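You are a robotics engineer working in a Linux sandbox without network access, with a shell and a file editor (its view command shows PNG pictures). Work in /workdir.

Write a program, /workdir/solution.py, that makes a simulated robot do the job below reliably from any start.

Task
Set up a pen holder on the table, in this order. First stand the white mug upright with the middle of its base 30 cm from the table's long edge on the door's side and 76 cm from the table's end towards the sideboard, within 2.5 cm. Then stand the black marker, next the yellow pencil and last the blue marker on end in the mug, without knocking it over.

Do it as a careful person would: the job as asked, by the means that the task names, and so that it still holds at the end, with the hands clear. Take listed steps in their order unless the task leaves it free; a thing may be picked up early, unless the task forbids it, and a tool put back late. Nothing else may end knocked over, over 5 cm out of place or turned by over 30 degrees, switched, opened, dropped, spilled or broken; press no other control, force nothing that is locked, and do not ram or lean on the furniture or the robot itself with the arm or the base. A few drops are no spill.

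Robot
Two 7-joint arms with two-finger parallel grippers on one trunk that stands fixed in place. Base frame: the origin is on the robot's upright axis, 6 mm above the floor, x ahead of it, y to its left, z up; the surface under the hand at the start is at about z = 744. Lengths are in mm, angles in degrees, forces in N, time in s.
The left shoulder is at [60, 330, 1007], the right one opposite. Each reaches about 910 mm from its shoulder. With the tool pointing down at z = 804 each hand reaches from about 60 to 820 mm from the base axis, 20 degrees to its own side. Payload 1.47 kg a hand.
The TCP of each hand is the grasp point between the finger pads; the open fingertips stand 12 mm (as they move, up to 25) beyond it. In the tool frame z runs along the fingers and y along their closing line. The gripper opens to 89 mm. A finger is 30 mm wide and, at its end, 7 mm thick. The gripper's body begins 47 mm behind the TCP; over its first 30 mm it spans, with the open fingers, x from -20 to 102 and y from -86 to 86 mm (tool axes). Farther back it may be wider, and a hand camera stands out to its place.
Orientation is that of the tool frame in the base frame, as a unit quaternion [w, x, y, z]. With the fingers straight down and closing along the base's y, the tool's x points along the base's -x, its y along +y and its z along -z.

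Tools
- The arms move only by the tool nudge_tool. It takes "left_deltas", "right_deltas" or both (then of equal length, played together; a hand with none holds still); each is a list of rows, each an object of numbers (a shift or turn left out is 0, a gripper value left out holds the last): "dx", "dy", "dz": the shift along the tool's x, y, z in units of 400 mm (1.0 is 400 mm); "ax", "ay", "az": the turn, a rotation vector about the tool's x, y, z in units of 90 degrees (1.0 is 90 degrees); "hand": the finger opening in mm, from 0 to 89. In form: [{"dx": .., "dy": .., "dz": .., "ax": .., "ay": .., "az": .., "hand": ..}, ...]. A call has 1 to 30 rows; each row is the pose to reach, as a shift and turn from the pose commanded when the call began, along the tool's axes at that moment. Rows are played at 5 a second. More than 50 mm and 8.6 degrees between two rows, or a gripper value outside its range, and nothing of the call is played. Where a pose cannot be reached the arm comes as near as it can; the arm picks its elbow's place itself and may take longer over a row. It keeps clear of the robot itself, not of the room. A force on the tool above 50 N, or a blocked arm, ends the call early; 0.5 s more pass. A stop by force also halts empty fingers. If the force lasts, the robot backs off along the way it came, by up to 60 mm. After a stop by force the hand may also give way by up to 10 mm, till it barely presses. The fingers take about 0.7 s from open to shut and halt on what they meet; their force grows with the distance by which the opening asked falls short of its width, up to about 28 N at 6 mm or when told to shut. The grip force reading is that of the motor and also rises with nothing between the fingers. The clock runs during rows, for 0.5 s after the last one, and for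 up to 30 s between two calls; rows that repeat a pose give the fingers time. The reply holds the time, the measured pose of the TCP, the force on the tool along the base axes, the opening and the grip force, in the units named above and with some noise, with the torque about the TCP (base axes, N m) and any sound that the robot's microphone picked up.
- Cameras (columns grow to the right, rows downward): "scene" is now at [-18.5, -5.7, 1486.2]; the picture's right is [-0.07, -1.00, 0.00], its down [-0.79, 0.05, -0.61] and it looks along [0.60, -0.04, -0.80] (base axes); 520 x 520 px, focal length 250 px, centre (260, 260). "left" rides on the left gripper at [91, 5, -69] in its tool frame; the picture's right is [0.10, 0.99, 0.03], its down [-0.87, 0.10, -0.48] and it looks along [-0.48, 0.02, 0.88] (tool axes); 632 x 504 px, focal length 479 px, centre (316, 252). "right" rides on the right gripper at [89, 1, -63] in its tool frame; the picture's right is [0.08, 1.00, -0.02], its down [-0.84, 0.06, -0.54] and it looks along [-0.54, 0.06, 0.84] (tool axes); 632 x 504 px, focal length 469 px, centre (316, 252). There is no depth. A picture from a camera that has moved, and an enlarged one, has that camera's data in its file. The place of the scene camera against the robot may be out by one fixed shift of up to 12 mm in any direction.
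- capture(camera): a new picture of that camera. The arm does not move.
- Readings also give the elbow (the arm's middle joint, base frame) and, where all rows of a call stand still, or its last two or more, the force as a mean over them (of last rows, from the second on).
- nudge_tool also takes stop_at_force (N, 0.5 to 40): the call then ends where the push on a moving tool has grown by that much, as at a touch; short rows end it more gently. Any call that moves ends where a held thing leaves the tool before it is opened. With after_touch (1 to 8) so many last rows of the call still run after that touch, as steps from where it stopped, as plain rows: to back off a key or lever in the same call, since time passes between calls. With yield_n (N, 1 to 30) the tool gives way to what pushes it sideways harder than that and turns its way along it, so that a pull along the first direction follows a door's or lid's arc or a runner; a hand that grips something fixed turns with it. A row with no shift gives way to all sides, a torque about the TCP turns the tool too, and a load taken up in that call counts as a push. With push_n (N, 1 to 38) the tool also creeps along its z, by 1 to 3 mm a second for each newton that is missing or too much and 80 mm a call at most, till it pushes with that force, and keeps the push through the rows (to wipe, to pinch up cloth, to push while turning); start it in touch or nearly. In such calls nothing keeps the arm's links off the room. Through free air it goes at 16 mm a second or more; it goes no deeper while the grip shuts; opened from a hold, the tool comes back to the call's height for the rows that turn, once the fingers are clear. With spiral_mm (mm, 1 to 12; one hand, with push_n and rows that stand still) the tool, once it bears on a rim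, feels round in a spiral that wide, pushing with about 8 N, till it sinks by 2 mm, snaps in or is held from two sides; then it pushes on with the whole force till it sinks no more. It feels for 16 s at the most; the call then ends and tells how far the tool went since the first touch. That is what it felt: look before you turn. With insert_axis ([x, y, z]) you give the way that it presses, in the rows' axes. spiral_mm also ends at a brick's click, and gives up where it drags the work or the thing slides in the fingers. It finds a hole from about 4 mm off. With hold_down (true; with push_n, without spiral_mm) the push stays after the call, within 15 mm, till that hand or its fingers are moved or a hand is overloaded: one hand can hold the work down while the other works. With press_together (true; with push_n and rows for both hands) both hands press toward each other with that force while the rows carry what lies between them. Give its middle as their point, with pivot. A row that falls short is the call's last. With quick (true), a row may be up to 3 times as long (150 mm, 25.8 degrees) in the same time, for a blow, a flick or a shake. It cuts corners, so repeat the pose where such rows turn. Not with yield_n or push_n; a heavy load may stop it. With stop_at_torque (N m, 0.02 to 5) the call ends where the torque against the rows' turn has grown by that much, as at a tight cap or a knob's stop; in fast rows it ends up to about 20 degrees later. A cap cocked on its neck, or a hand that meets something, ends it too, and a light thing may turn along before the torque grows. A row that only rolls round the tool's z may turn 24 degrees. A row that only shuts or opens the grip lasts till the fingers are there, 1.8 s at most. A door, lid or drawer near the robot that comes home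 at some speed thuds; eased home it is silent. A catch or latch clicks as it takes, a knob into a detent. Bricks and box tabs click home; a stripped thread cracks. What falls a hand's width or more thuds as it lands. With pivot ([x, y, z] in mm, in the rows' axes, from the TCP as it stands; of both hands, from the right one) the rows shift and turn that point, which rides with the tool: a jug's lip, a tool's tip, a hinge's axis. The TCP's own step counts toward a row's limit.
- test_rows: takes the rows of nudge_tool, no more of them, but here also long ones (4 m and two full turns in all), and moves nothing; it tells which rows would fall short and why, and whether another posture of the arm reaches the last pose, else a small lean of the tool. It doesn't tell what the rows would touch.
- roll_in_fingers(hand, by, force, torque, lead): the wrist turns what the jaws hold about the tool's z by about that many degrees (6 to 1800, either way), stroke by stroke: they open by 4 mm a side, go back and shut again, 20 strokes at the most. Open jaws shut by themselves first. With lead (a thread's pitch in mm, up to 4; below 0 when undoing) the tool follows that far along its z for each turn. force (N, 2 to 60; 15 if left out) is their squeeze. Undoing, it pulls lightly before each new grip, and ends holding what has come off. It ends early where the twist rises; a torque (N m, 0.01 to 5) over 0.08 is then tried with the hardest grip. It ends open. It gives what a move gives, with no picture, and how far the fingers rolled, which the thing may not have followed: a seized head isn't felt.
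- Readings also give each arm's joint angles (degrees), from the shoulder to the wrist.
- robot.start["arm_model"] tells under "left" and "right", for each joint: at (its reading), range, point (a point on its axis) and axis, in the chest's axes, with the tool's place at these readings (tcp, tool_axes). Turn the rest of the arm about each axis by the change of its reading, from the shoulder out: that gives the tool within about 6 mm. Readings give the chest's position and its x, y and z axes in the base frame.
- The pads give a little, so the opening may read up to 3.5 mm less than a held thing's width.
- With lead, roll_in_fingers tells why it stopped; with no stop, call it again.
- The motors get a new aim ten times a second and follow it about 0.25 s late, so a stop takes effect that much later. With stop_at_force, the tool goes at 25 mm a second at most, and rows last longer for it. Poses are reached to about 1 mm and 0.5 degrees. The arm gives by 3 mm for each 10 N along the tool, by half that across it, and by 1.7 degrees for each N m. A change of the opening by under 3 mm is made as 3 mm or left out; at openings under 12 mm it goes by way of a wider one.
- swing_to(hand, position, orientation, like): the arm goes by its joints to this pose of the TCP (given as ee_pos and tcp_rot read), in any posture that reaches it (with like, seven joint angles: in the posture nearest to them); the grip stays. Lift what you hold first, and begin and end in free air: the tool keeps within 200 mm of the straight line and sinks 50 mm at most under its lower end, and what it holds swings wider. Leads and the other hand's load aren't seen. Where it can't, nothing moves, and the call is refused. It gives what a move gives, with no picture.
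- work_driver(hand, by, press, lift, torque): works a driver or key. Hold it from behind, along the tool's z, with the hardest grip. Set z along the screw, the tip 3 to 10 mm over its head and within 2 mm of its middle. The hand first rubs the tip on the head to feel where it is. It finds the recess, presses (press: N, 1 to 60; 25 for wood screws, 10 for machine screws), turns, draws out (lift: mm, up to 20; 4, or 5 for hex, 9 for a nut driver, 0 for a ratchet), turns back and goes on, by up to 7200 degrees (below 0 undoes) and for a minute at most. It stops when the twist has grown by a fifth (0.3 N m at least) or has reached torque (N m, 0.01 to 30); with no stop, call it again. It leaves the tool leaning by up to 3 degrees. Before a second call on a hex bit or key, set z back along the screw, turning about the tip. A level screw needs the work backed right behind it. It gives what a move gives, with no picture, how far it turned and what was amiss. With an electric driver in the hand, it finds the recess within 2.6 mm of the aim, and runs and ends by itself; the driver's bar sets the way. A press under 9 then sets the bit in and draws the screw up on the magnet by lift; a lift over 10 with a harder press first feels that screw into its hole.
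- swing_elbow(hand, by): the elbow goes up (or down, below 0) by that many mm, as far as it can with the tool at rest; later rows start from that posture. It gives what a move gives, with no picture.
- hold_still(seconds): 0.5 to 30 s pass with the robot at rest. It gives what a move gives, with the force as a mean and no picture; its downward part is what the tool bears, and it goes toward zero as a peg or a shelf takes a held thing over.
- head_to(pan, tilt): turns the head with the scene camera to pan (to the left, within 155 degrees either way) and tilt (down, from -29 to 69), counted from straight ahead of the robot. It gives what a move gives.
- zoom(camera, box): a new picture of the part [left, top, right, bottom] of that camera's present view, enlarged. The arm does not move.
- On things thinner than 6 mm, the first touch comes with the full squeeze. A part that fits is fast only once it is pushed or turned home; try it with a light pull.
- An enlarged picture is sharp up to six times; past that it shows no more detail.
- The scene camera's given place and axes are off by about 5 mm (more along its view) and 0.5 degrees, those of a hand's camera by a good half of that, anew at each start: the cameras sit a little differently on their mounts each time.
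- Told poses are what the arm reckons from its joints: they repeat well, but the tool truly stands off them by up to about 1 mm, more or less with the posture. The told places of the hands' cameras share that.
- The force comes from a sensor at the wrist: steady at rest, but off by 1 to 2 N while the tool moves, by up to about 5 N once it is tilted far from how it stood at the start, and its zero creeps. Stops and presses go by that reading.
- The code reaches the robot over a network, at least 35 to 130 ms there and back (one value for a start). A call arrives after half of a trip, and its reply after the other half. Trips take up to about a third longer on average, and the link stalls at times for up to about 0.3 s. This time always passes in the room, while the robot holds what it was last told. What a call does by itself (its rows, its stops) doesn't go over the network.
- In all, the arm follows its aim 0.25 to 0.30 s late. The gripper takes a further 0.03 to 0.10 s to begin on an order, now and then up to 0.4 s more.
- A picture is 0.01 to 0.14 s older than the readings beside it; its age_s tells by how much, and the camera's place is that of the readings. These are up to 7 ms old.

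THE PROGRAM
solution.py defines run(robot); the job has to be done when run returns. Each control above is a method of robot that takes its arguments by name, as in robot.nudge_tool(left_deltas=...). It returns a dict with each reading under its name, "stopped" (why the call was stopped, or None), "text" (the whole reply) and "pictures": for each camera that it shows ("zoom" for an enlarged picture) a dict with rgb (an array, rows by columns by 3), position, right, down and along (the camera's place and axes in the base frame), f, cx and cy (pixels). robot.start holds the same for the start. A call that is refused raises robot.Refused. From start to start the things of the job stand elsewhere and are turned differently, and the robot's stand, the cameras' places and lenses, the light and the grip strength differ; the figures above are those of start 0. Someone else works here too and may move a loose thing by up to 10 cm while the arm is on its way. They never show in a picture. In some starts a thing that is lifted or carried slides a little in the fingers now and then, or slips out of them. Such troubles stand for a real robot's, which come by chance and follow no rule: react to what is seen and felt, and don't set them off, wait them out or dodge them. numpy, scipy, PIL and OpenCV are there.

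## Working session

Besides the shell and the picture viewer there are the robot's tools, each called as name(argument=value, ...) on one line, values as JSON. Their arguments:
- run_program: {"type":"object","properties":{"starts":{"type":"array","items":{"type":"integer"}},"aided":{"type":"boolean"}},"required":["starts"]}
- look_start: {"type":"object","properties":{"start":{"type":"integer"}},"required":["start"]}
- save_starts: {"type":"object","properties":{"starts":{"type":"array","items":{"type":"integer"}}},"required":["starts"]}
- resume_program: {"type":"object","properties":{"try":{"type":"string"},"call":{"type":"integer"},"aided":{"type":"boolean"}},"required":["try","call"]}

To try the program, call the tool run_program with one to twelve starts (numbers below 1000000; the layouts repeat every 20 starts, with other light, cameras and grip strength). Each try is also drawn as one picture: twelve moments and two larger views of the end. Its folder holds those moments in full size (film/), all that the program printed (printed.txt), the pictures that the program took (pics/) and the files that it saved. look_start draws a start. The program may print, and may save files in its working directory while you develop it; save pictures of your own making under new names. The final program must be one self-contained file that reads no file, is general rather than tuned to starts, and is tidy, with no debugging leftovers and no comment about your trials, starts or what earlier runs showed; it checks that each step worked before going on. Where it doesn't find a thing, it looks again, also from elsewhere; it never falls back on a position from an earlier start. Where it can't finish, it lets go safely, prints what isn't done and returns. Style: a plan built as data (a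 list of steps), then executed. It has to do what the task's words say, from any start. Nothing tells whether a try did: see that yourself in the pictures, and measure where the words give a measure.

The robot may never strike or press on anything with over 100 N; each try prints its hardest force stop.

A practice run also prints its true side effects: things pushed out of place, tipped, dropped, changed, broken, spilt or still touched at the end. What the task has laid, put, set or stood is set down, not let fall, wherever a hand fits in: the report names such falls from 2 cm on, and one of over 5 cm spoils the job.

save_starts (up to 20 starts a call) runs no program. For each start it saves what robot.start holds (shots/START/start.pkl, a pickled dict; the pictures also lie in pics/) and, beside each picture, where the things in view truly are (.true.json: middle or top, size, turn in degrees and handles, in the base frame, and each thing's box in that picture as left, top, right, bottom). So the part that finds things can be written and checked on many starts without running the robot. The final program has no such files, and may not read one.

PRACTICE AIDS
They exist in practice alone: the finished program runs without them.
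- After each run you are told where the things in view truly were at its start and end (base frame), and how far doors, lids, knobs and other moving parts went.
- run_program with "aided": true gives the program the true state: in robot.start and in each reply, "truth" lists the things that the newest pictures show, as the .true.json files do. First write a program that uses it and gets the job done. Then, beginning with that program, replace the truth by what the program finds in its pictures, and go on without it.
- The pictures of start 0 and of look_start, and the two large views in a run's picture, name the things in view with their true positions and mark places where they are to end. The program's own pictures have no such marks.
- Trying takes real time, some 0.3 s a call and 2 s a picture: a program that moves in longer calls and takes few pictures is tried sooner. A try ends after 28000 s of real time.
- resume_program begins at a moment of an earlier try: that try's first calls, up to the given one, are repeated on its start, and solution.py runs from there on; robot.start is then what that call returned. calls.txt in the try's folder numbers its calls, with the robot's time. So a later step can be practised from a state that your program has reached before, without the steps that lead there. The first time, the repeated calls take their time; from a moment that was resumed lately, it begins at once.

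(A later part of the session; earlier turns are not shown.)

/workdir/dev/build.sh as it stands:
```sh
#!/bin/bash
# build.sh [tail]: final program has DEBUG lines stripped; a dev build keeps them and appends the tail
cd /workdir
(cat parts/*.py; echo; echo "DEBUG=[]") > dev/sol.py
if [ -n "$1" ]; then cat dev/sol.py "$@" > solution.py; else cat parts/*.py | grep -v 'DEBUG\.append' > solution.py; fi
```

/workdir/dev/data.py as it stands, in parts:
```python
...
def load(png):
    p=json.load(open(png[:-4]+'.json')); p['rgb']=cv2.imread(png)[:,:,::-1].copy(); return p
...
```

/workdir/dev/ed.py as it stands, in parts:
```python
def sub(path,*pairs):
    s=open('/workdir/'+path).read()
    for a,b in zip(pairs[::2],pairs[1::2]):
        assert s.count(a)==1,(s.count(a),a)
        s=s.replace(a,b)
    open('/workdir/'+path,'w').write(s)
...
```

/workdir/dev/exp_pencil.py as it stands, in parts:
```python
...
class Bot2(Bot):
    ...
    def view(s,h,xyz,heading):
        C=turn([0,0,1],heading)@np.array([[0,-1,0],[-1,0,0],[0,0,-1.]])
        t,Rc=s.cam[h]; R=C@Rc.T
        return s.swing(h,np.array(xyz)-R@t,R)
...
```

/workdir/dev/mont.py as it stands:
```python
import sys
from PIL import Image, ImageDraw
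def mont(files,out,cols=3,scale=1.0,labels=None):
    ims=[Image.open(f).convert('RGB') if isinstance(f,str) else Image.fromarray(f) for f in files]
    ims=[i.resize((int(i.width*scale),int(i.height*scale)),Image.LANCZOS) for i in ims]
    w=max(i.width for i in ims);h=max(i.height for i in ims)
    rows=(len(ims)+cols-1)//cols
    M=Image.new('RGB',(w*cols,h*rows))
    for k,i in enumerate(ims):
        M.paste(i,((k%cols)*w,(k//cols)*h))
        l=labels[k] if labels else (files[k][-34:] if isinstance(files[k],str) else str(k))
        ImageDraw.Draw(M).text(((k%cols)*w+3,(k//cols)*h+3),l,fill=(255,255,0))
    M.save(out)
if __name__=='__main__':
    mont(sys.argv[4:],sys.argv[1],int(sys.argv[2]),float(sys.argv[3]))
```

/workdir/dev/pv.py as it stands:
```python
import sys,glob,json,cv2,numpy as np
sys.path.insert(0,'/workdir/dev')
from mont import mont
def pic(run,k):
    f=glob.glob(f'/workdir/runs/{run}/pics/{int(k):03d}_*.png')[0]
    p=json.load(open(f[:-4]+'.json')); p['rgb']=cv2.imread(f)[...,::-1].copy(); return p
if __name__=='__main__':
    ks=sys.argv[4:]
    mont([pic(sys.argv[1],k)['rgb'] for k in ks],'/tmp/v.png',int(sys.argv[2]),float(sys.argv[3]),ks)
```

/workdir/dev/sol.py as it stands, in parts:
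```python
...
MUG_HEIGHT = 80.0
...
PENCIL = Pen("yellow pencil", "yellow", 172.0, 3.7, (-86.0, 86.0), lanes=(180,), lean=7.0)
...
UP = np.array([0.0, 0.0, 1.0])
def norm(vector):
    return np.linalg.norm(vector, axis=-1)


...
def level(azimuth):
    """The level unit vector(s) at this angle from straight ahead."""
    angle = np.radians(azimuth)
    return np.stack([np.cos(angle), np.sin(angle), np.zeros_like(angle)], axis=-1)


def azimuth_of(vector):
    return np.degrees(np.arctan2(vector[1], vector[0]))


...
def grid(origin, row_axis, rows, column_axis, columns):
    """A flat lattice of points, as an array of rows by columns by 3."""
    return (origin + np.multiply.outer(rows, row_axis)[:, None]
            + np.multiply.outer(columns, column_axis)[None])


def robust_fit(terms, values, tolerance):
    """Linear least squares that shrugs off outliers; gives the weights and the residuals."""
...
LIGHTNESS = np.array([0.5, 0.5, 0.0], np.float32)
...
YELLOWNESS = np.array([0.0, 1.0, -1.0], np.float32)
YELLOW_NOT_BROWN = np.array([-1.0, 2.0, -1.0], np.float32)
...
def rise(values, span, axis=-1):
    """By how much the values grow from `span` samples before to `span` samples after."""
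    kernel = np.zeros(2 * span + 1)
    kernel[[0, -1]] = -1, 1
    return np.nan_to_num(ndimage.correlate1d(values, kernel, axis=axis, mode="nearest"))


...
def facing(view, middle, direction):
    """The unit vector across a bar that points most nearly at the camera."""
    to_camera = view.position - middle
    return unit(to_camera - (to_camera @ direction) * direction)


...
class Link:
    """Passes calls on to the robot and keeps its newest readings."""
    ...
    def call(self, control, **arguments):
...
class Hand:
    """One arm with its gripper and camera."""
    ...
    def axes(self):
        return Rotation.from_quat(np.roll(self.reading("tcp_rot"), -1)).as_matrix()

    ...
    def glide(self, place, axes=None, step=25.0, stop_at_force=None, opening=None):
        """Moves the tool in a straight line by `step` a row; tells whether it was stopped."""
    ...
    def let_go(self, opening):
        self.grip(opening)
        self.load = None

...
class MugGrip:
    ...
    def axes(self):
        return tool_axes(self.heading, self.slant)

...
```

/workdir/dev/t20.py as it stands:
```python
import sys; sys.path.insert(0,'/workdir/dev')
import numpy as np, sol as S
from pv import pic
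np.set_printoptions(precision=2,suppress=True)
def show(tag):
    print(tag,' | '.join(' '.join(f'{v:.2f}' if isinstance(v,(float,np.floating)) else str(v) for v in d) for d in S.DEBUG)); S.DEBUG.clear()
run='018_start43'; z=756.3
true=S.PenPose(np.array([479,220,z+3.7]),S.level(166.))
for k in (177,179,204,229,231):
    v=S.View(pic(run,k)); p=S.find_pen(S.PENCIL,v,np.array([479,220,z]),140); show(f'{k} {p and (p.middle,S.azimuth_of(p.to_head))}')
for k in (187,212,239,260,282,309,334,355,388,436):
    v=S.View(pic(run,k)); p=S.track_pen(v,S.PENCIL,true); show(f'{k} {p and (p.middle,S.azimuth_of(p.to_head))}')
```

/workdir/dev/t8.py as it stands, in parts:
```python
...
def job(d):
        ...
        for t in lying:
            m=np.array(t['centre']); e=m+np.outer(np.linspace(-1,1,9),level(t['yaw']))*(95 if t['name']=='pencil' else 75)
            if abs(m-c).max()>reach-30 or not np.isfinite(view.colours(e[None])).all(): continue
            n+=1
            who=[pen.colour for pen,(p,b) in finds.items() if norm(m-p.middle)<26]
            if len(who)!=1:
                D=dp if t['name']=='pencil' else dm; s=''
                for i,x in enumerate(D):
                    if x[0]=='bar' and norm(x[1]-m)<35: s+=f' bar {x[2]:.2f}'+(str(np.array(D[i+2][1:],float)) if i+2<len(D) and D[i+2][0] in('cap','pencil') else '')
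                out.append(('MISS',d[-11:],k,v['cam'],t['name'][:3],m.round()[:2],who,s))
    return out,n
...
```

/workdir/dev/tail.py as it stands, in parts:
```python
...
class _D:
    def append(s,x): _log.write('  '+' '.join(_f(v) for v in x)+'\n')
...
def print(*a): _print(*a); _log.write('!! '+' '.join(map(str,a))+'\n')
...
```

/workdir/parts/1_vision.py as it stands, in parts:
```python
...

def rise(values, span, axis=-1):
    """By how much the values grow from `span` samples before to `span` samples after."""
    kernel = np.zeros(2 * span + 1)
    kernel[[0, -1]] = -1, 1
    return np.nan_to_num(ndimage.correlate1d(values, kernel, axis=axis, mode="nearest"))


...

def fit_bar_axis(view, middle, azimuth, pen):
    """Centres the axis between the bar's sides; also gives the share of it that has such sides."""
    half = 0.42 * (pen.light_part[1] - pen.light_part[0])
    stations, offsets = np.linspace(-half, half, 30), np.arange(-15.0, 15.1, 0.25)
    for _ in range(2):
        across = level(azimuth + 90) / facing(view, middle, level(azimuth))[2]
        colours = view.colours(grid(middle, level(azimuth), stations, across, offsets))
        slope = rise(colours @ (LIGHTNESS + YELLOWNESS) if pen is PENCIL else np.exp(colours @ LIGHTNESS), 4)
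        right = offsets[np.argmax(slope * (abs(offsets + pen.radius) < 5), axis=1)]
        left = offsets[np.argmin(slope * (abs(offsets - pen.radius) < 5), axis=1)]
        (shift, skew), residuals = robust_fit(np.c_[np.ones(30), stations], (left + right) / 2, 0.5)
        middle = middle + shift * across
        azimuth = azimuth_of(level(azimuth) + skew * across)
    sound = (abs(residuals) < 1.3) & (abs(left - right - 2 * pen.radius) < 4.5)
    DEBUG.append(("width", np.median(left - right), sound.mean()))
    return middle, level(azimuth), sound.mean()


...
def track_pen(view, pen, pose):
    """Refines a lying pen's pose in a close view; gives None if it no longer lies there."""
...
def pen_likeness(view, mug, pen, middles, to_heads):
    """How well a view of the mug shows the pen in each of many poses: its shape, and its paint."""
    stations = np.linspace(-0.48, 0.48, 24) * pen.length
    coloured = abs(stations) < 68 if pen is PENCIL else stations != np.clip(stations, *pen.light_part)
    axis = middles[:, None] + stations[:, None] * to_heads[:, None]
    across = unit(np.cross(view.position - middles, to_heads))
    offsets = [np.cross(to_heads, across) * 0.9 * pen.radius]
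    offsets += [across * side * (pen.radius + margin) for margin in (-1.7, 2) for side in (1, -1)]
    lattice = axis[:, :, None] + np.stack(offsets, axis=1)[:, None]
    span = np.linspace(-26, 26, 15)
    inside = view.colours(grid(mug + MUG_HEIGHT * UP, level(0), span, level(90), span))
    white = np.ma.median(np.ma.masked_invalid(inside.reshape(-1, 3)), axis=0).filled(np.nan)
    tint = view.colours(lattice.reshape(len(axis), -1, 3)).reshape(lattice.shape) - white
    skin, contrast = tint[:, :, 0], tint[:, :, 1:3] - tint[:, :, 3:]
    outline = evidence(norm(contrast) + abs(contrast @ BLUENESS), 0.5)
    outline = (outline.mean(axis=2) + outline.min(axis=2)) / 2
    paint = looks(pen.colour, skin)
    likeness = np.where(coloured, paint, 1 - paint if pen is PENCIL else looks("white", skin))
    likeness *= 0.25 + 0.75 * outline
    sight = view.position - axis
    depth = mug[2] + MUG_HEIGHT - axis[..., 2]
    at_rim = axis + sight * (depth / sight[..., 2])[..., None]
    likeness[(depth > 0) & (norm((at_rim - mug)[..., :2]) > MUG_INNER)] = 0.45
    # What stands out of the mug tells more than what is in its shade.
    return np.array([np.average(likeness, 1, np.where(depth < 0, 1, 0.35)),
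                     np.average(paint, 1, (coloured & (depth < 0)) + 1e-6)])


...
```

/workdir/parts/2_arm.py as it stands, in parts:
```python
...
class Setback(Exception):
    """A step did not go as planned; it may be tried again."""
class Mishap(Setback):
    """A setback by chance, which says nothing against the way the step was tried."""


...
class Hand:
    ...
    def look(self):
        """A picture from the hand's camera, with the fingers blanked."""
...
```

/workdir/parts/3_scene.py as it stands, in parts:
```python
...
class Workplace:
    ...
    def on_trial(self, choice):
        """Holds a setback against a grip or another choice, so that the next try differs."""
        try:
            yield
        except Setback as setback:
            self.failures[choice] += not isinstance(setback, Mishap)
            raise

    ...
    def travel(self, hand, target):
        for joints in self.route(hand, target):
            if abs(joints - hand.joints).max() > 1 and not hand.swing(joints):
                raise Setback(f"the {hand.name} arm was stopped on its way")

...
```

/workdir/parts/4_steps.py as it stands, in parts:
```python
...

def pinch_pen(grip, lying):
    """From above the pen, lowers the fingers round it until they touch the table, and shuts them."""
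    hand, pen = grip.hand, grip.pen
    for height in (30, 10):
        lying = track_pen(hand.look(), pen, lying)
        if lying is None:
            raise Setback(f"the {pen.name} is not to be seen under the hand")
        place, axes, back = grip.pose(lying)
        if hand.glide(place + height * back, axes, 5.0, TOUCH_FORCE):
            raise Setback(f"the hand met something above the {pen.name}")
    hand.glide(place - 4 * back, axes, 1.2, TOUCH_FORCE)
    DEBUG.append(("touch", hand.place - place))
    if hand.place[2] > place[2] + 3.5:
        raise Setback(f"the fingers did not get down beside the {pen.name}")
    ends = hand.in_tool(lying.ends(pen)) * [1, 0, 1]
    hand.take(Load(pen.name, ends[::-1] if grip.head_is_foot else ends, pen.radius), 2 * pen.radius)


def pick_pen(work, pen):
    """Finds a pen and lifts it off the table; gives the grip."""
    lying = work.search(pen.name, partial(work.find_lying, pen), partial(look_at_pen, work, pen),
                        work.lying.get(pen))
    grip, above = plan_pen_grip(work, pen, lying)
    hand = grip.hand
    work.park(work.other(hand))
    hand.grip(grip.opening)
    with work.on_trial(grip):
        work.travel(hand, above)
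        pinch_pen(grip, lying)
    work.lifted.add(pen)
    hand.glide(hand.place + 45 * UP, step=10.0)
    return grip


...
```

```bash
cd /workdir && cat > dev/t22.py <<'E'
import sys,pickle,numpy as np
sys.path.insert(0,'/workdir/dev')
from sol import *
np.set_printoptions(precision=2,suppress=True,linewidth=150)
P=pickle.load(open('/tmp/pencils.pkl','rb'))
for p in P: p[-1].image=p[-1].image.astype(np.float32)
def med(c,axis): return np.ma.median(np.ma.masked_invalid(c),axis=axis,keepdims=True).filled(np.nan)
def sat(k,full,mode='sum'):
    def f(c):
        t=c-med(c,1); a,b=np.maximum(t@LIGHTNESS,0),k*np.maximum(t@YELLOW_NOT_BROWN,0)
        return np.tanh((a+b if mode=='sum' else np.maximum(a,b))/full)
    return f
def lin(w,full):
    return lambda c: np.tanh(np.maximum((c-med(c,1))@w,0)/full)
M={'old':lambda c:c@(LIGHTNESS+YELLOWNESS),'L+.5YNB':lambda c:c@(LIGHTNESS+.5*YELLOW_NOT_BROWN),'L+.5Y':lambda c:c@(LIGHTNESS+.5*YELLOWNESS),
 'sum1/.5':sat(1,.5),'sum1.5/.5':sat(1.5,.5),'max1.5/.5':sat(1.5,.5,'max'),'max1.5/1':sat(1.5,1,'max'),'max1/.7':sat(1,.7,'max'),'max1/5':sat(1,5,'max'),'sum1/.8':sat(1,.8),'sum.6/.8':sat(.6,.8),
 'linY/.5':lin(LIGHTNESS+YELLOWNESS,.5),'linYNB/.5':lin(LIGHTNESS+YELLOW_NOT_BROWN,.5),'lin.6YNB/.7':lin(LIGHTNESS+.6*YELLOW_NOT_BROWN,.7)}
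def fit(view,middle,azimuth,f,pen=PENCIL):
    half = 0.42 * (pen.light_part[1] - pen.light_part[0])
    stations, offsets = np.linspace(-half, half, 30), np.arange(-15.0, 15.1, 0.25)
    for _ in range(2):
        across = level(azimuth + 90) / facing(view, middle, level(azimuth))[2]
        colours = view.colours(grid(middle, level(azimuth), stations, across, offsets))
        slope = rise(f(colours), 4)
        right = offsets[np.argmax(slope * (abs(offsets + pen.radius) < 5), axis=1)]
        left = offsets[np.argmin(slope * (abs(offsets - pen.radius) < 5), axis=1)]
        (shift, skew), residuals = robust_fit(np.c_[np.ones(30), stations], (left + right) / 2, 0.5)
        middle = middle + shift * across
        azimuth = azimuth_of(level(azimuth) + skew * across)
    sound = (abs(residuals) < 1.3) & (abs(left - right - 2 * pen.radius) < 4.5)
    return middle,azimuth,sound.mean(),np.median(left-right)
if __name__=='__main__':
  for name,f in M.items():
    rng=np.random.default_rng(1); R=[]
    for tag,_,cam,m,yaw,vis,v in P:
        mm,az,s,w=fit(v,m+rng.uniform(-2,2)*level(yaw+90),yaw+rng.uniform(-1,1),f)
        fs=fit(v,m+rng.choice([-1,1])*27*level(yaw+90),yaw+rng.uniform(-1,1),f)[2]
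        R.append((s/vis,w,(mm-m)@level(yaw+90),(az-yaw+90)%180-90,fs,cam=='zoom'))
    R=np.array(R); H=R[R[:,5]==0]
    print(f'{name:12s} sound<.82:{(H[:,0]<.82).sum()}/{(R[R[:,5]==1,0]<.82).sum()} <.6:{(H[:,0]<.6).sum()} width',np.percentile(H[:,1],[0,2,50,98,100]),'lat',np.percentile(abs(H[:,2]),[50,90,99]),'az',np.percentile(abs(H[:,3]),[90,99]),'bare',np.percentile(H[:,4],[50,99,100]))
E
time python dev/t22.py
```

```text
old          sound<.82:49/33 <.6:22 width [-2.12  2.75  8.5   9.75 10.5 ] lat [1.63 3.94 5.91] az [0.7  1.55] bare [0.2  0.44 0.63]
L+.5YNB      sound<.82:27/35 <.6:5 width [-2.5   7.04  8.25  9.25  9.88] lat [1.47 3.89 5.81] az [0.67 0.99] bare [0.2  0.43 0.63]
L+.5Y        sound<.82:26/35 <.6:6 width [-2.5   6.92  8.25  9.25  9.88] lat [1.48 3.87 5.84] az [0.66 1.2 ] bare [0.2  0.43 0.63]
sum1/.5      sound<.82:34/63 <.6:10 width [ 1.25  7.67  9.75 11.66 12.75] lat [1.48 3.83 6.06] az [0.66 1.04] bare [0.17 0.38 0.63]
sum1.5/.5    sound<.82:53/66 <.6:16 width [ 1.25  7.79 10.25 12.12 13.5 ] lat [1.5  3.82 5.9 ] az [0.67 1.23] bare [0.17 0.4  0.63]
max1.5/.5    sound<.82:69/68 <.6:23 width [-16.25   7.75  10.25  12.12  13.5 ] lat [1.5  3.78 6.16] az [0.68 1.19] bare [0.17 0.43 0.53]
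max1.5/1     sound<.82:47/63 <.6:15 width [-16.25   3.58   9.75  11.5   12.75] lat [1.59 3.78 6.1 ] az [0.7  2.15] bare [0.17 0.44 0.63]
max1/.7      sound<.82:27/62 <.6:4 width [ 4.5   7.54  9.5  11.25 12.5 ] lat [1.57 3.76 6.15] az [0.68 0.97] bare [0.17 0.4  0.5 ]
max1/5       sound<.82:50/52 <.6:10 width [ 2.    3.88  8.88 10.5  11.25] lat [1.61 3.84 6.39] az [0.69 1.31] bare [0.17 0.4  0.53]
sum1/.8      sound<.82:27/49 <.6:6 width [ 3.25  7.75  9.25 11.   12.12] lat [1.47 3.93 6.05] az [0.68 1.29] bare [0.17 0.41 0.63]
sum.6/.8     sound<.82:26/27 <.6:4 width [ 3.12  7.25  8.75  9.75 10.25] lat [1.47 3.94 6.97] az [0.66 0.87] bare [0.17 0.4  0.63]
linY/.5      sound<.82:27/31 <.6:5 width [ 3.88  6.83  8.5  10.25 11.75] lat [1.45 3.86 6.06] az [0.64 0.96] bare [0.17 0.43 0.63]
linYNB/.5    sound<.82:25/30 <.6:4 width [ 2.38  6.79  8.5  10.38 11.5 ] lat [1.46 3.96 5.98] az [0.62 0.9 ] bare [0.17 0.39 0.63]
lin.6YNB/.7  sound<.82:25/26 <.6:5 width [ 2.5   6.5   8.    9.71 10.5 ] lat [1.43 3.98 6.  ] az [0.63 0.86] bare [0.17 0.43 0.63]
real	0m45.036s
user	0m44.263s
sys	0m0.360s
```

```bash
cd /workdir && cat > dev/t23.py <<'E'
from t22 import *
names=['L+.5Y','lin.6YNB/.7','sum.6/.8']; ims=[]
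for tag,_,cam,m,yaw,vis,v in P:
    if cam=='zoom': continue
    m0=fit(v,m,yaw,M[names[1]])[0]
    r=[fit(v,m0+1.0*level(yaw+90),yaw,M[n]) for n in names]
    if min(x[2] for x in r)/vis<0.8:
        c=v.colours(grid(m0,level(yaw+90),np.arange(-15,15,.5),level(yaw),np.arange(-100,100,.5)))
        im=np.clip(np.nan_to_num(np.exp(c)-12),0,255).astype(np.uint8).copy()
        cv2.putText(im,f"{tag[1:].replace('start','')} d{norm(v.position-m):.0f} v{vis:.2f} "+' '.join(f'{x[2]:.2f}' for x in r),(2,10),0,.4,(0,255,0)); ims.append(im)
while len(ims)%3: ims.append(ims[0]*0)
cv2.imwrite('/tmp/v.png',np.vstack([np.hstack(ims[i:i+3]) for i in range(0,len(ims),3)])[...,::-1]); print(len(ims))
E
python dev/t23.py
```

```text
21
```

View /tmp/v.png

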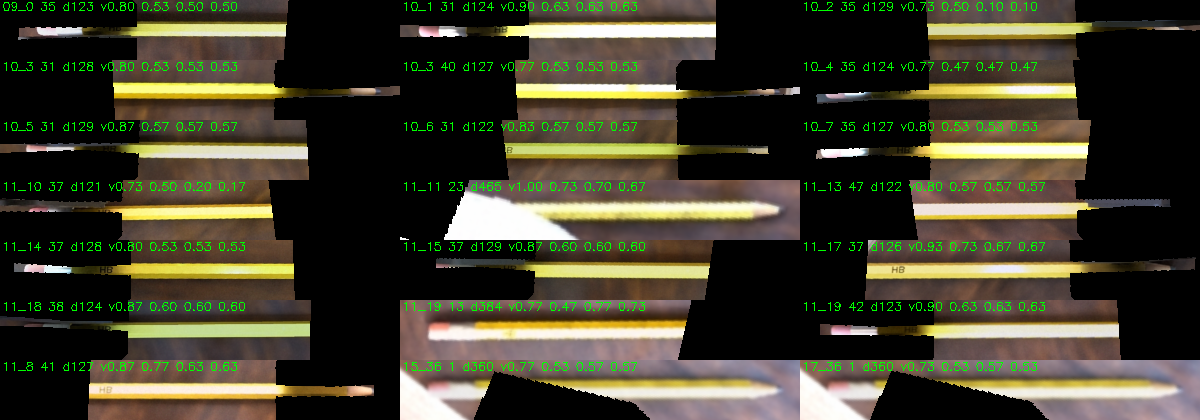

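```bash
cd /workdir && python - <<'E'
import sys; sys.path.insert(0,'dev')
from ed import sub
sub('parts/1_vision.py','''def rise(values, span, axis=-1):''','''def usual_colour(colours):
    """The median of those colours that are seen."""
    return np.ma.median(np.ma.masked_invalid(colours.reshape(-1, 3)), axis=0).filled(np.nan)


def rise(values, span, axis=-1):''')
sub('parts/1_vision.py','''    inside = view.colours(grid(mug + MUG_HEIGHT * UP, level(0), span, level(90), span))
    white = np.ma.median(np.ma.masked_invalid(inside.reshape(-1, 3)), axis=0).filled(np.nan)
''','''    white = usual_colour(view.colours(grid(mug + MUG_HEIGHT * UP, level(0), span, level(90), span)))
''')
sub('parts/1_vision.py','''def fit_bar_axis(view, middle, azimuth, pen):''','''def prominence(colours, pen):
    """High on a pen and low on wood; about the same on a pencil's glaring and its shaded faces."""
    if pen is not PENCIL:
        return np.exp(colours @ LIGHTNESS)
    contrast = (colours - usual_colour(colours)) @ (LIGHTNESS + 0.6 * YELLOW_NOT_BROWN)
    return np.tanh(np.maximum(contrast, 0) / 0.7)


def fit_bar_axis(view, middle, azimuth, pen):''')
sub('parts/1_vision.py','''        slope = rise(colours @ (LIGHTNESS + YELLOWNESS) if pen is PENCIL else np.exp(colours @ LIGHTNESS), 4)
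''','''        slope = rise(prominence(colours, pen), 4)
''')
sub('parts/2_arm.py','''"""A setback by chance, which says nothing against the way the step was tried."""''','''"""A setback by chance, which says little against the way the step was tried."""''')
sub('parts/3_scene.py','''self.failures[choice] += not isinstance(setback, Mishap)''','''self.failures[choice] += 0.2 if isinstance(setback, Mishap) else 1''')
sub('parts/4_steps.py','''def pinch_pen(grip, lying):
    """From above the pen, lowers the fingers round it until they touch the table, and shuts them."""
''','''def pinch_pen(grip, lying, by_feel):
    """From above the pen, lowers the fingers round it until they touch the table, and shuts them.

    With `by_feel`, the pose just measured from higher up serves where the close views fail.
    """
''')
sub('parts/4_steps.py','''        lying = track_pen(hand.look(), pen, lying)
        if lying is None:
            raise Setback(f"the {pen.name} is not to be seen under the hand")
''','''        tracked = track_pen(hand.look(), pen, lying)
        if tracked is not None:
            lying = tracked
        elif not by_feel:
            raise Setback(f"the {pen.name} is not to be seen under the hand")
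''')
sub('parts/4_steps.py','''    with work.on_trial(grip):
        work.travel(hand, above)
        pinch_pen(grip, lying)
''','''    with work.on_trial(grip), work.on_trial(pen):
        work.travel(hand, above)
        pinch_pen(grip, lying, by_feel=work.failures[pen] >= 3)
''')
E
dev/build.sh dev/tail.py
cat > dev/t24.py <<'E'
from t22 import *
rng=np.random.default_rng(1); R=[]
for tag,_,cam,m,yaw,vis,v in P:
    if norm(v.position-m)<135: continue
    mm,d,s=fit_bar_axis(v,m,yaw,PENCIL)
    mm,d,s=fit_bar_axis(v,mm+rng.uniform(-3,3)*level(yaw+90),yaw+rng.uniform(-1.5,1.5),PENCIL)
    R.append((s/vis,cam=='zoom'))
    if s/vis<0.85 and cam!='zoom': print(tag,cam,round(norm(v.position-m)),round(vis,2),round(s,2))
R=np.array(R)
for z in (0,1): print(np.percentile(R[R[:,1]==z,0],[0,1,5,20,50]),(R[:,1]==z).sum())
E
python dev/t24.py; python dev/t20.py | cut -c1-150; ls -la /tmp/pens.pkl && time python dev/t10.py | cut -c1-200
```

```text
010_start7 0 left 513 0.7 0.57
011_start11 23 left 465 1.0 0.7
013_start7 2 left 513 0.7 0.57
015_start36 1 left 360 0.77 0.57
017_start36 1 left 360 0.73 0.57
[0.7  0.81 0.95 1.   1.  ] 351
[0.   0.   0.12 0.33 1.  ] 112
177 (array([476.98, 219.21, 760.  ]), np.float64(165.97427284993873)) width 8.00 1.00 | bar [475. 220. 760.] 1.00 | ends 0.31 0.50 171.50 | pencil 0.2
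179 (array([476.94, 220.05, 760.  ]), np.float64(166.0254055094638)) width 6.88 1.00 | bar [477. 220. 760.] 1.00 | ends 0.29 0.48 171.00 | pencil 0.22
204 (array([476.5 , 219.37, 760.  ]), np.float64(166.00351242624706)) width 8.00 1.00 | bar [475. 220. 760.] 1.00 | ends 0.30 0.49 171.50 | pencil 0.2
229 (array([476.71, 219.17, 760.  ]), np.float64(165.99688695244757)) width 8.00 1.00 | bar [475. 220. 760.] 1.00 | ends 0.30 0.54 172.00 | pencil 0.3
231 (array([476.87, 219.76, 760.  ]), np.float64(165.97932327383114)) width 6.88 1.00 | bar [477. 220. 760.] 1.00 | ends 0.35 0.57 171.00 | pencil 0.2
187 (array([478.47, 217.88, 760.  ]), np.float64(165.7079691686548)) width 7.75 1.00 | ends 0.42 0.50 169.00 | track 1.00 [-0.53 -2.12  0.  ] [0. 0. 0
212 (array([478.44, 217.75, 760.  ]), np.float64(165.79692746898644)) width 7.75 0.93 | ends 0.00 0.35 172.00 | track 0.93 [-0.56 -2.25  0.  ] False
239 (array([478.7 , 217.74, 760.  ]), np.float64(165.72441423100688)) width 7.75 1.00 | ends 0.42 0.47 169.50 | track 1.00 [-0.55 -2.19  0.  ] [ 0.24 
260 (array([478.94, 219.76, 760.  ]), np.float64(166.11997857212248)) width 7.88 0.90 | ends 0.00 0.35 172.00 | track 0.90 [-0.06 -0.24  0.  ] False
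282 (array([477.42, 219.88, 760.  ]), np.float64(166.08459808127057)) width 8.00 1.00 | ends 0.40 0.55 171.00 | track 1.00 [-0.12 -0.48  0.  ] [-1.46 
309 (array([478.71, 217.8 , 760.  ]), np.float64(165.5378084774244)) width 8.00 1.00 | ends 0.46 0.50 169.50 | track 1.00 [-0.53 -2.14  0.  ] [ 0.24 -
334 (array([478.75, 217.98, 760.  ]), np.float64(165.748578595134)) width 7.75 1.00 | ends 0.41 0.46 169.50 | track 1.00 [-0.49 -1.96  0.  ] [ 0.24 -0
355 (array([477.  , 218.16, 760.  ]), np.float64(166.07889851719275)) width 8.00 1.00 | ends 0.25 0.50 172.00 | track 1.00 [-0.55 -2.2   0.  ] [-1.46 
388 (array([478.42, 217.67, 760.  ]), np.float64(165.78493176923538)) width 7.75 0.90 | ends 0.00 0.35 172.00 | track 0.90 [-0.58 -2.33  0.  ] False
436 (array([478.97, 219.89, 760.  ]), np.float64(166.19233264283733)) width 7.88 0.90 | ends 0.00 0.33 172.00 | track 0.90 [-0.03 -0.11  0.  ] False
-rw-r--r-- 1 agent agent 236054888 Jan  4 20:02 /tmp/pens.pkl
('marker pen', False) 175 [-6.48 -4.84 -0.85  2.72  5.47] flipped 0
('pencil', False) 58 [-6.99 -4.86  0.13  3.2   4.5 ] flipped 0
('marker pen', True) 53 [-11.77 -11.5   -0.6   11.02  15.11] flipped 0
('pencil', True) 29 [-14.7  -14.46  -2.58   4.25   7.75] flipped 0
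[[10.75 16.75 17.   17.25 17.75 18.25 27.  ]
 [ 0.    0.82  1.    1.    1.    1.    1.  ]]
[[ 6.25  7.25  8.    8.5   9.55 10.07 10.25]
 [ 0.53  0.96  1.    1.    1.    1.    1.  ]]
real	0m30.406s
user	0m29.431s
sys	0m0.475s
```

View /workdir/runs/018_start48/film.png

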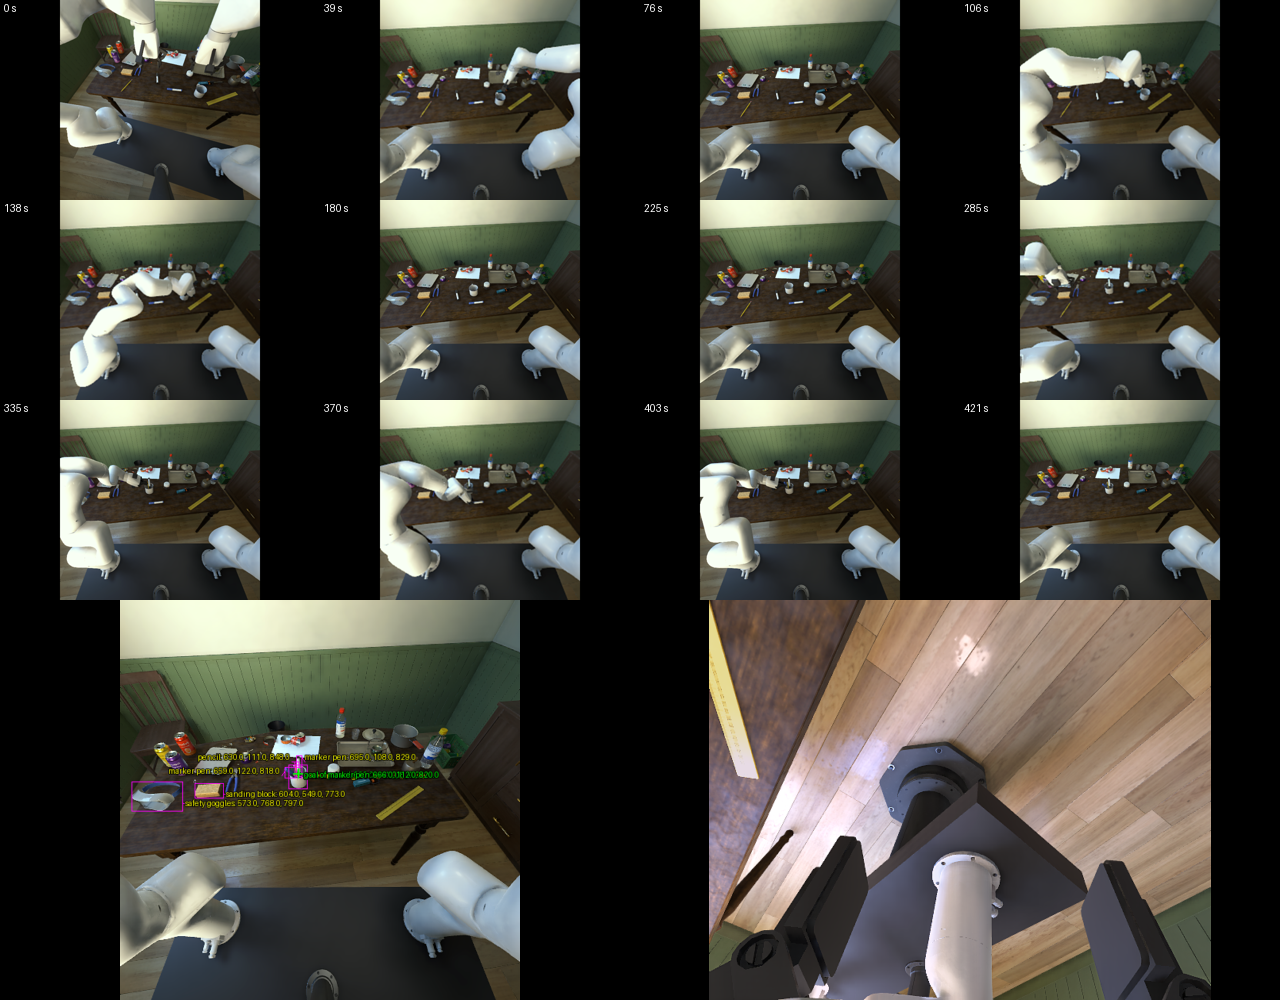

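```bash
cd /workdir && for s in 46 48; do ls runs/018_start$s/pics | grep png | tail -14 | tr '\n' ' '; echo; done; ls runs/018_start48/film; grep -il goal -r start0 shots/0 | head; python - <<'E'
import json,glob
for f in glob.glob('/workdir/shots/0/pics/*scene.true.json'):
    d=json.load(open(f))
    for t in (d if isinstance(d,list) else d.get('things',d)):
        s=json.dumps(t)
        if any(w in s for w in('goal','mug','pen')): print(s[:400])
E
```

```text
199_right.png 208_left.png 210_left.png 220_scene.png 221_zoom.png 225_scene.png 226_zoom.png 236_left.png 240_scene.png 241_zoom.png 242_scene.png 243_zoom.png 244_zoom.png 245_zoom.png 
254_left.png 258_left.png 260_left.png 272_scene.png 273_zoom.png 277_scene.png 278_zoom.png 286_left.png 289_scene.png 290_zoom.png 291_scene.png 292_zoom.png 293_zoom.png 294_zoom.png 
00_0s.png
01_39s.png
02_76s.png
03_106s.png
04_138s.png
05_180s.png
06_225s.png
07_285s.png
08_335s.png
09_370s.png
10_403s.png
11_421s.png
{"name": "enamel mug", "centre": [486.0, -273.0, 784.0], "size": [118.0, 86.0, 80.0], "yaw": -11.0, "tilt": 0, "foot_top_z": [744.0, 824.0], "handles": [[541.0, -284.0, 795.0]], "box": [313, 244, 342, 280]}
{"name": "marker pen", "centre": [429.0, 256.0, 753.0], "size": [135.0, 20.0, 18.0], "yaw": -33.0, "tilt": 0, "foot_top_z": [744.0, 762.0], "box": [158, 272, 188, 306]}
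{"name": "pencil", "centre": [486.0, -23.0, 748.0], "size": [172.0, 8.0, 8.0], "yaw": 0.0, "tilt": 0, "foot_top_z": [744.0, 752.0], "box": [253, 251, 257, 292]}
{"name": "marker pen", "centre": [363.0, -284.0, 753.0], "size": [135.0, 20.0, 18.0], "yaw": -100.0, "tilt": 0, "foot_top_z": [744.0, 762.0], "box": [315, 291, 357, 300]}
```

```bash
cd /workdir && python - <<'E'
import sys; sys.path.insert(0,'dev')
from pv import pic
import cv2,numpy as np
rows=[]
for run,ks in (('018_start46',(221,226,241,236)),('018_start48',(273,278,290,286))):
    r=[]
    for k in ks:
        im=pic(run,k)['rgb']
        if im.shape[0]!=im.shape[1]: im=im[60:340,176:456]
        r.append(cv2.resize(im,(340,340),interpolation=cv2.INTER_AREA))
    rows.append(np.hstack(r))
cv2.imwrite('/tmp/v.png',np.vstack(rows)[...,::-1])
im=cv2.imread('start0/pics/000_scene.png'); print(im.shape); cv2.imwrite('/tmp/w.png',cv2.resize(im[170:320,130:520],None,fx=3,fy=3,interpolation=cv2.INTER_CUBIC))
E
```

```text
(520, 520, 3)
```

View /tmp/v.png

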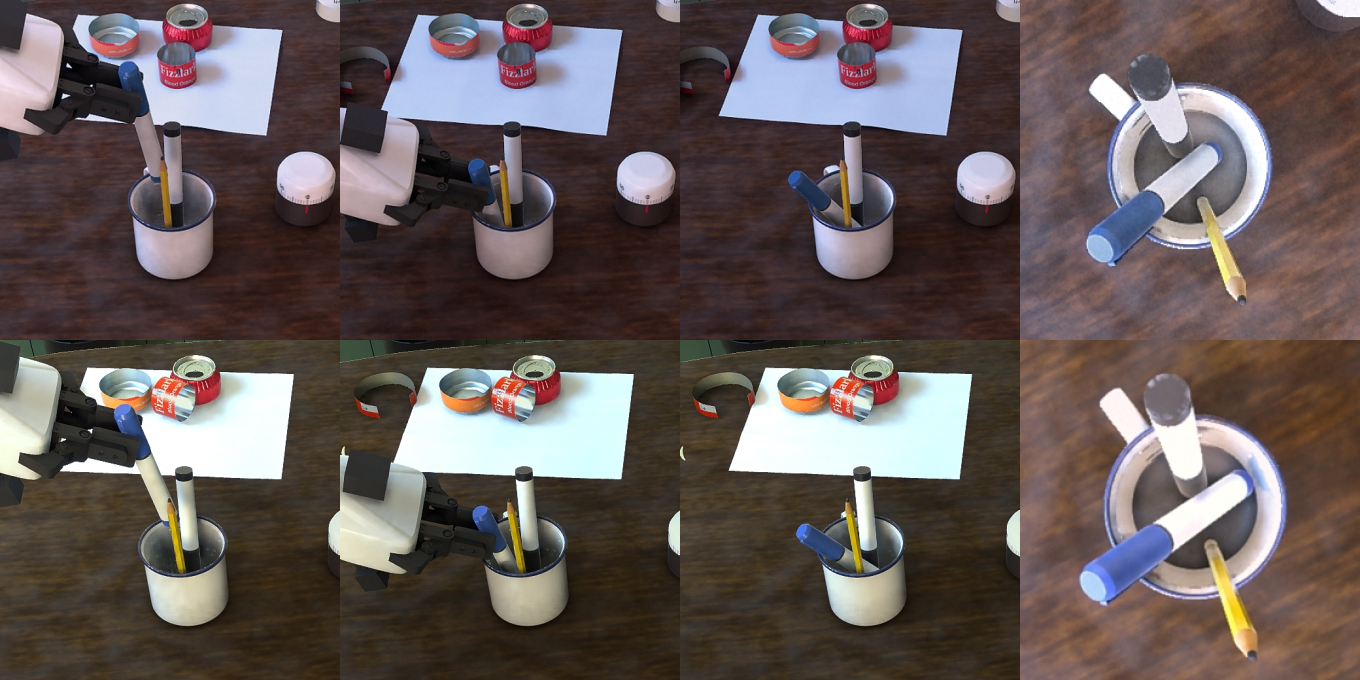

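View /tmp/w.png

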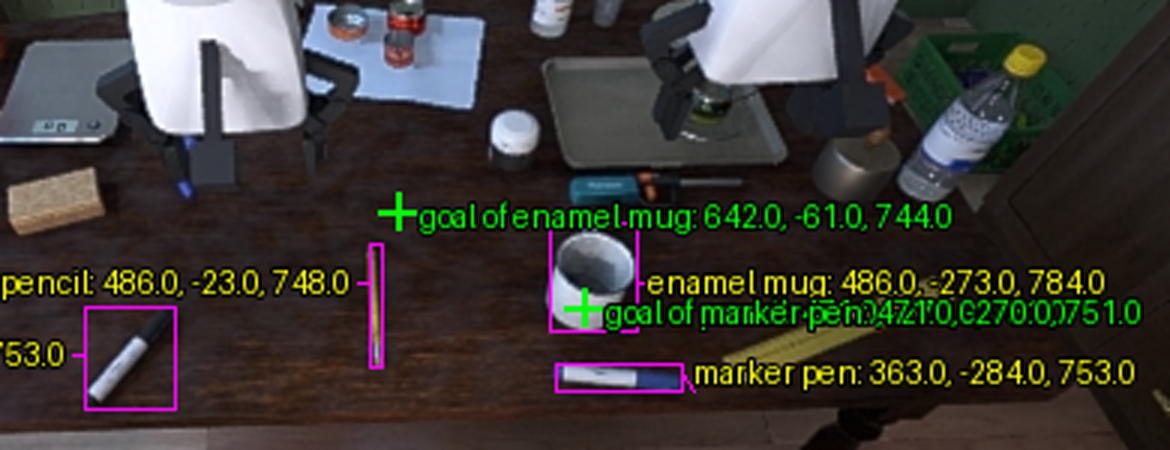

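```bash
cd /workdir && tail -28 runs/018_start48/calls.txt | tr '\n' ';'; echo; tail -24 runs/018_start46/calls.txt | tr '\n' ';'
cat > dev/rel.py <<'E'

def run(robot):
    link=Link(robot); hand=Hand.__new__(Hand); hand.link,hand.name,hand.load=link,'left',None
    def tell(tag):
        r=link.call('capture',camera='scene'); T=r['truth']
        m=[t for t in T if t['name']=='enamel mug']
        if m: tell.ax=np.array(m[0]['centre'])-16*level(m[0]['yaw'])-40*UP
        print(tag,r['time'],hand.opening,(hand.place-tell.ax).round(1).tolist(),r['left_contact_force'],[((np.array(t['centre'])-tell.ax).round().tolist(),t['yaw'],t['tilt']) for t in T if t['name']=='marker pen'][-1:])
    tell('held'); lane=120
    _, closing, forward = hand.axes.T
    hand.let_go(max(hand.opening + 4, 12.5)); tell('open1')
    hand.glide(hand.place + 6 * (level(lane) @ closing) * closing, step=1.3, opening=hand.opening + 15); tell('open2')
    back = -level(azimuth_of(forward))
    hand.glide(hand.place + 45 * back + 20 * UP, step=8.0); tell('back')
    hand.glide(hand.place + 20 * back + 80 * UP); tell('up')
    link.call('hold_still',seconds=10); tell('wait')
E
dev/build.sh dev/rel.py
```

```text
233 383.4 s swing_to;234 385.3 s swing_to;235 387.0 s swing_to;236 388.9 s swing_to;237 390.8 s swing_to;238 391.0 s capture;239 391.1 s zoom;240 393.1 s nudge_tool;241 399.7 s nudge_tool;242 402.9 s nudge_tool;243 403.1 s capture;244 403.3 s zoom;245 404.9 s nudge_tool;246 406.3 s nudge_tool;247 408.4 s nudge_tool;248 409.9 s nudge_tool;249 411.6 s swing_to;250 413.2 s swing_to;251 414.9 s nudge_tool;252 415.0 s capture;253 417.8 s swing_to;254 419.6 s swing_to;255 419.8 s capture;256 419.9 s zoom;257 420.1 s capture;258 420.3 s zoom;259 420.4 s zoom;260 420.6 s zoom;
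190 323.5 s zoom;191 325.7 s nudge_tool;192 332.4 s nudge_tool;193 335.4 s nudge_tool;194 335.6 s capture;195 335.7 s zoom;196 337.4 s nudge_tool;197 338.7 s nudge_tool;198 340.8 s nudge_tool;199 342.2 s nudge_tool;200 343.7 s swing_to;201 345.3 s swing_to;202 346.8 s swing_to;203 347.9 s swing_to;204 349.6 s nudge_tool;205 349.7 s capture;206 351.9 s swing_to;207 353.9 s swing_to;208 354.1 s capture;209 354.2 s zoom;210 354.4 s capture;211 354.6 s zoom;212 354.7 s zoom;213 354.9 s zoom;
```

resume_program(try="018_start48", call=244, aided=true)

```text
start 48: the program crashed; ended at 403 s after 1 calls; force stops 0; side effects: marker is still touched; picture: runs/019_start48/film.png
truly, at the start (base frame, mm): enamel mug middle [537.0, -170.0, 798.0], turned 22.0 degrees; table top top [827.0, 131.0, 758.0], turned -83.0 degrees; marker pen middle [609.0, 228.0, 767.0], turned 18.0 degrees; pencil middle [451.0, 486.0, 762.0], turned 167.0 degrees; marker pen middle [514.0, 40.0, 767.0], turned 98.0 degrees
truly, at the end (base frame, mm): enamel mug middle [680.0, 116.0, 798.0], turned 18.0 degrees; table top top [827.0, 131.0, 758.0], turned -83.0 degrees; marker pen middle [695.0, 108.0, 829.0], turned -179.0 degrees; pencil middle [630.0, 110.0, 848.0], turned 179.0 degrees; marker pen middle [653.0, 130.0, 829.0], turned 108.0 degrees; dial middle [717.0, -67.0, 806.0], turned to 0.0 degrees (shut 0.0, open 355.0); kitchen timer middle [717.0, -67.0, 775.0], turned -57.0 degrees; push pin middle [826.0, 358.0, 762.0], turned 42.0 degrees; pliers middle [680.0, 445.0, 766.0], turned 6.0 degrees; red strip middle [969.0, 163.0, 783.0], turned to 1.1 degrees (shut 0.0, open -41.0); coiled can strip middle [989.0, 151.0, 781.0], turned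 -29.0 degrees; B-marked fuel tab middle [981.0, 173.0, 799.0], turned to 0.0 degrees (shut 0.0, open 100.0); red strip middle [973.0, 160.0, 767.0], turned to 1.1 degrees (shut 0.0, open -41.0); red strip middle [988.0, 152.0, 805.0], turned to 0.7 degrees (shut 0.0, open -41.0); unpricked can top middle [847.0, 426.0, 776.0], turned -17.0 degrees; sheet of paper middle [977.0, 147.0, 758.0], its own corners [[880.0, 294.0, 759.0], [860.0, 16.0, 759.0], [1075.0, 0.0, 759.0], [1095.0, 279.0, 758.0]], 100% lying open
truly, parts that move: dial turns from 0 (shut) to 355 (open) degrees: 0 at the start, 0 to 0 on the way, 0 at the end; kitchen scale tare button slides from 0 (shut) to 2 (open) mm: -0 at the start, -0 to -0 on the way, -0 at the end; lighter trigger slides from 0 (shut) to 8 (open) mm: -0 at the start, -0 to -0 on the way, -0 at the end; lighter gas slide slides from 0 (shut) to 12 (open) mm: 0.1 at the start, 0.1 to 0.1 on the way, 0.1 at the end; red strip turns from 0 (shut) to -41 (open) degrees: 1.1 at the start, 1.1 to 1.1 on the way, 1.1 at the end; red strip turns from 0 (shut) to -41 (open) degrees: 1.1 at the start, 1.1 to 1.1 on the way, 1.1 at the end; red strip turns from 0 (shut) to -41 (open) degrees: 0.7 at the start, 0.7 to 0.7 on the way, 0.7 at the end; red strip turns from 0 (shut) to -41 (open) degrees: 0.5 at the start, 0.5 to 0.5 on the way, 0.5 at the end
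Traceback (most recent call last):
  File "solution.py", line 1644, in run
    tell('held'); lane=120
    ~~~~^^^^^^^^
  File "solution.py", line 1643, in tell
    print(tag,r['time'],hand.opening,(hand.place-tell.ax).round(1).tolist(),r['left_contact_force'],[((np.array(t['centre'])-tell.ax).round().tolist(),t['yaw'],t['tilt']) for t in T if t['name']=='marker pen'][-1:])
              ~^^^^^^^^
KeyError: 'time'
```

```bash
cd /workdir && sed -i "s/r\['time'\]/link.readings.get('time')/; s/r\['left_contact_force'\]/link.readings['left_contact_force']/; s/    tell('held')/    link.call('hold_still',seconds=0.5); tell('held')/" dev/rel.py && dev/build.sh dev/rel.py
```

```text
(no output)
```

resume_program(try="018_start48", call=244, aided=true)

```text
start 48: the program ran to its end; ended at 423 s after 12 calls; force stops 0; side effects: none; picture: runs/020_start48/film.png
truly, at the start (base frame, mm): enamel mug middle [537.0, -170.0, 798.0], turned 22.0 degrees; table top top [827.0, 131.0, 758.0], turned -83.0 degrees; marker pen middle [609.0, 228.0, 767.0], turned 18.0 degrees; pencil middle [451.0, 486.0, 762.0], turned 167.0 degrees; marker pen middle [514.0, 40.0, 767.0], turned 98.0 degrees
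truly, at the end (base frame, mm): enamel mug middle [680.0, 116.0, 798.0], turned 18.0 degrees; marker pen middle [695.0, 108.0, 829.0], turned -179.0 degrees; pencil middle [630.0, 111.0, 848.0], turned 180.0 degrees; marker pen middle [659.0, 122.0, 818.0], turned 104.0 degrees; pliers middle [680.0, 445.0, 766.0], turned 6.0 degrees; dial middle [717.0, -67.0, 806.0], turned to 0.0 degrees (shut 0.0, open 355.0); kitchen timer middle [717.0, -67.0, 775.0], turned -57.0 degrees; sliver of can middle [913.0, 357.0, 759.0], turned -163.0 degrees; coiled can strip middle [989.0, 151.0, 781.0], turned -29.0 degrees; red strip middle [969.0, 163.0, 783.0], turned to 1.1 degrees (shut 0.0, open -41.0); B-marked fuel tab middle [981.0, 173.0, 799.0], turned to 0.0 degrees (shut 0.0, open 100.0); sanding block middle [604.0, 549.0, 773.0], turned -85.0 degrees; red strip middle [988.0, 152.0, 805.0], turned to 0.7 degrees (shut 0.0, open -41.0); red strip middle [973.0, 160.0, 767.0], turned to 1.1 degrees (shut 0.0, open -41.0); sheet of paper middle [977.0, 147.0, 758.0], its own corners [[880.0, 294.0, 759.0], [860.0, 16.0, 759.0], [1075.0, 0.0, 759.0], [1095.0, 279.0, 758.0]], 100% lying open; red strip middle [1001.0, 145.0, 799.0], turned to 0.3 degrees (shut 0.0, open -41.0)
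truly, parts that move: dial turns from 0 (shut) to 355 (open) degrees: 0 at the start, 0 to 0 on the way, 0 at the end; red strip turns from 0 (shut) to -41 (open) degrees: 1.1 at the start, 1.1 to 1.1 on the way, 1.1 at the end; B-marked fuel tab turns from 0 (shut) to 100 (open) degrees: 0 at the start, 0 to 0 on the way, 0 at the end; red strip turns from 0 (shut) to -41 (open) degrees: 1.1 at the start, 1.1 to 1.1 on the way, 1.1 at the end; red strip turns from 0 (shut) to -41 (open) degrees: 0.7 at the start, 0.7 to 0.7 on the way, 0.7 at the end; red strip turns from 0 (shut) to -41 (open) degrees: 0.5 at the start, 0.5 to 0.5 on the way, 0.5 at the end; red strip turns from 0 (shut) to -41 (open) degrees: 0.3 at the start, 0.3 to 0.3 on the way, 0.3 at the end
held 404.4 20.0 [-13.8, 49.9, 110.6] [0.0, -3.6, -3.2] [([-12.0, 19.0, 71.0], 108.0, 102)]
open1 406.1 23.6 [-13.8, 49.9, 110.6] [0.0, -3.7, -3.1] [([-6.0, 11.0, 60.0], 104.0, 128)]
open2 407.6 38.8 [-17.0, 49.8, 110.9] [0.0, -3.5, -3.4] [([-6.0, 11.0, 60.0], 104.0, 128)]
back 410.0 38.8 [-17.9, 95.3, 130.6] [0.1, -3.7, -3.3] [([-6.0, 11.0, 60.0], 104.0, 128)]
up 412.4 38.8 [-18.9, 115.5, 210.2] [0.1, -3.7, -3.5] [([-6.0, 11.0, 60.0], 104.0, 128)]
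wait 423.2 38.8 [-19.0, 115.5, 210.2] [0.1, -3.6, -3.5] [([-6.0, 11.0, 60.0], 104.0, 128)]
```

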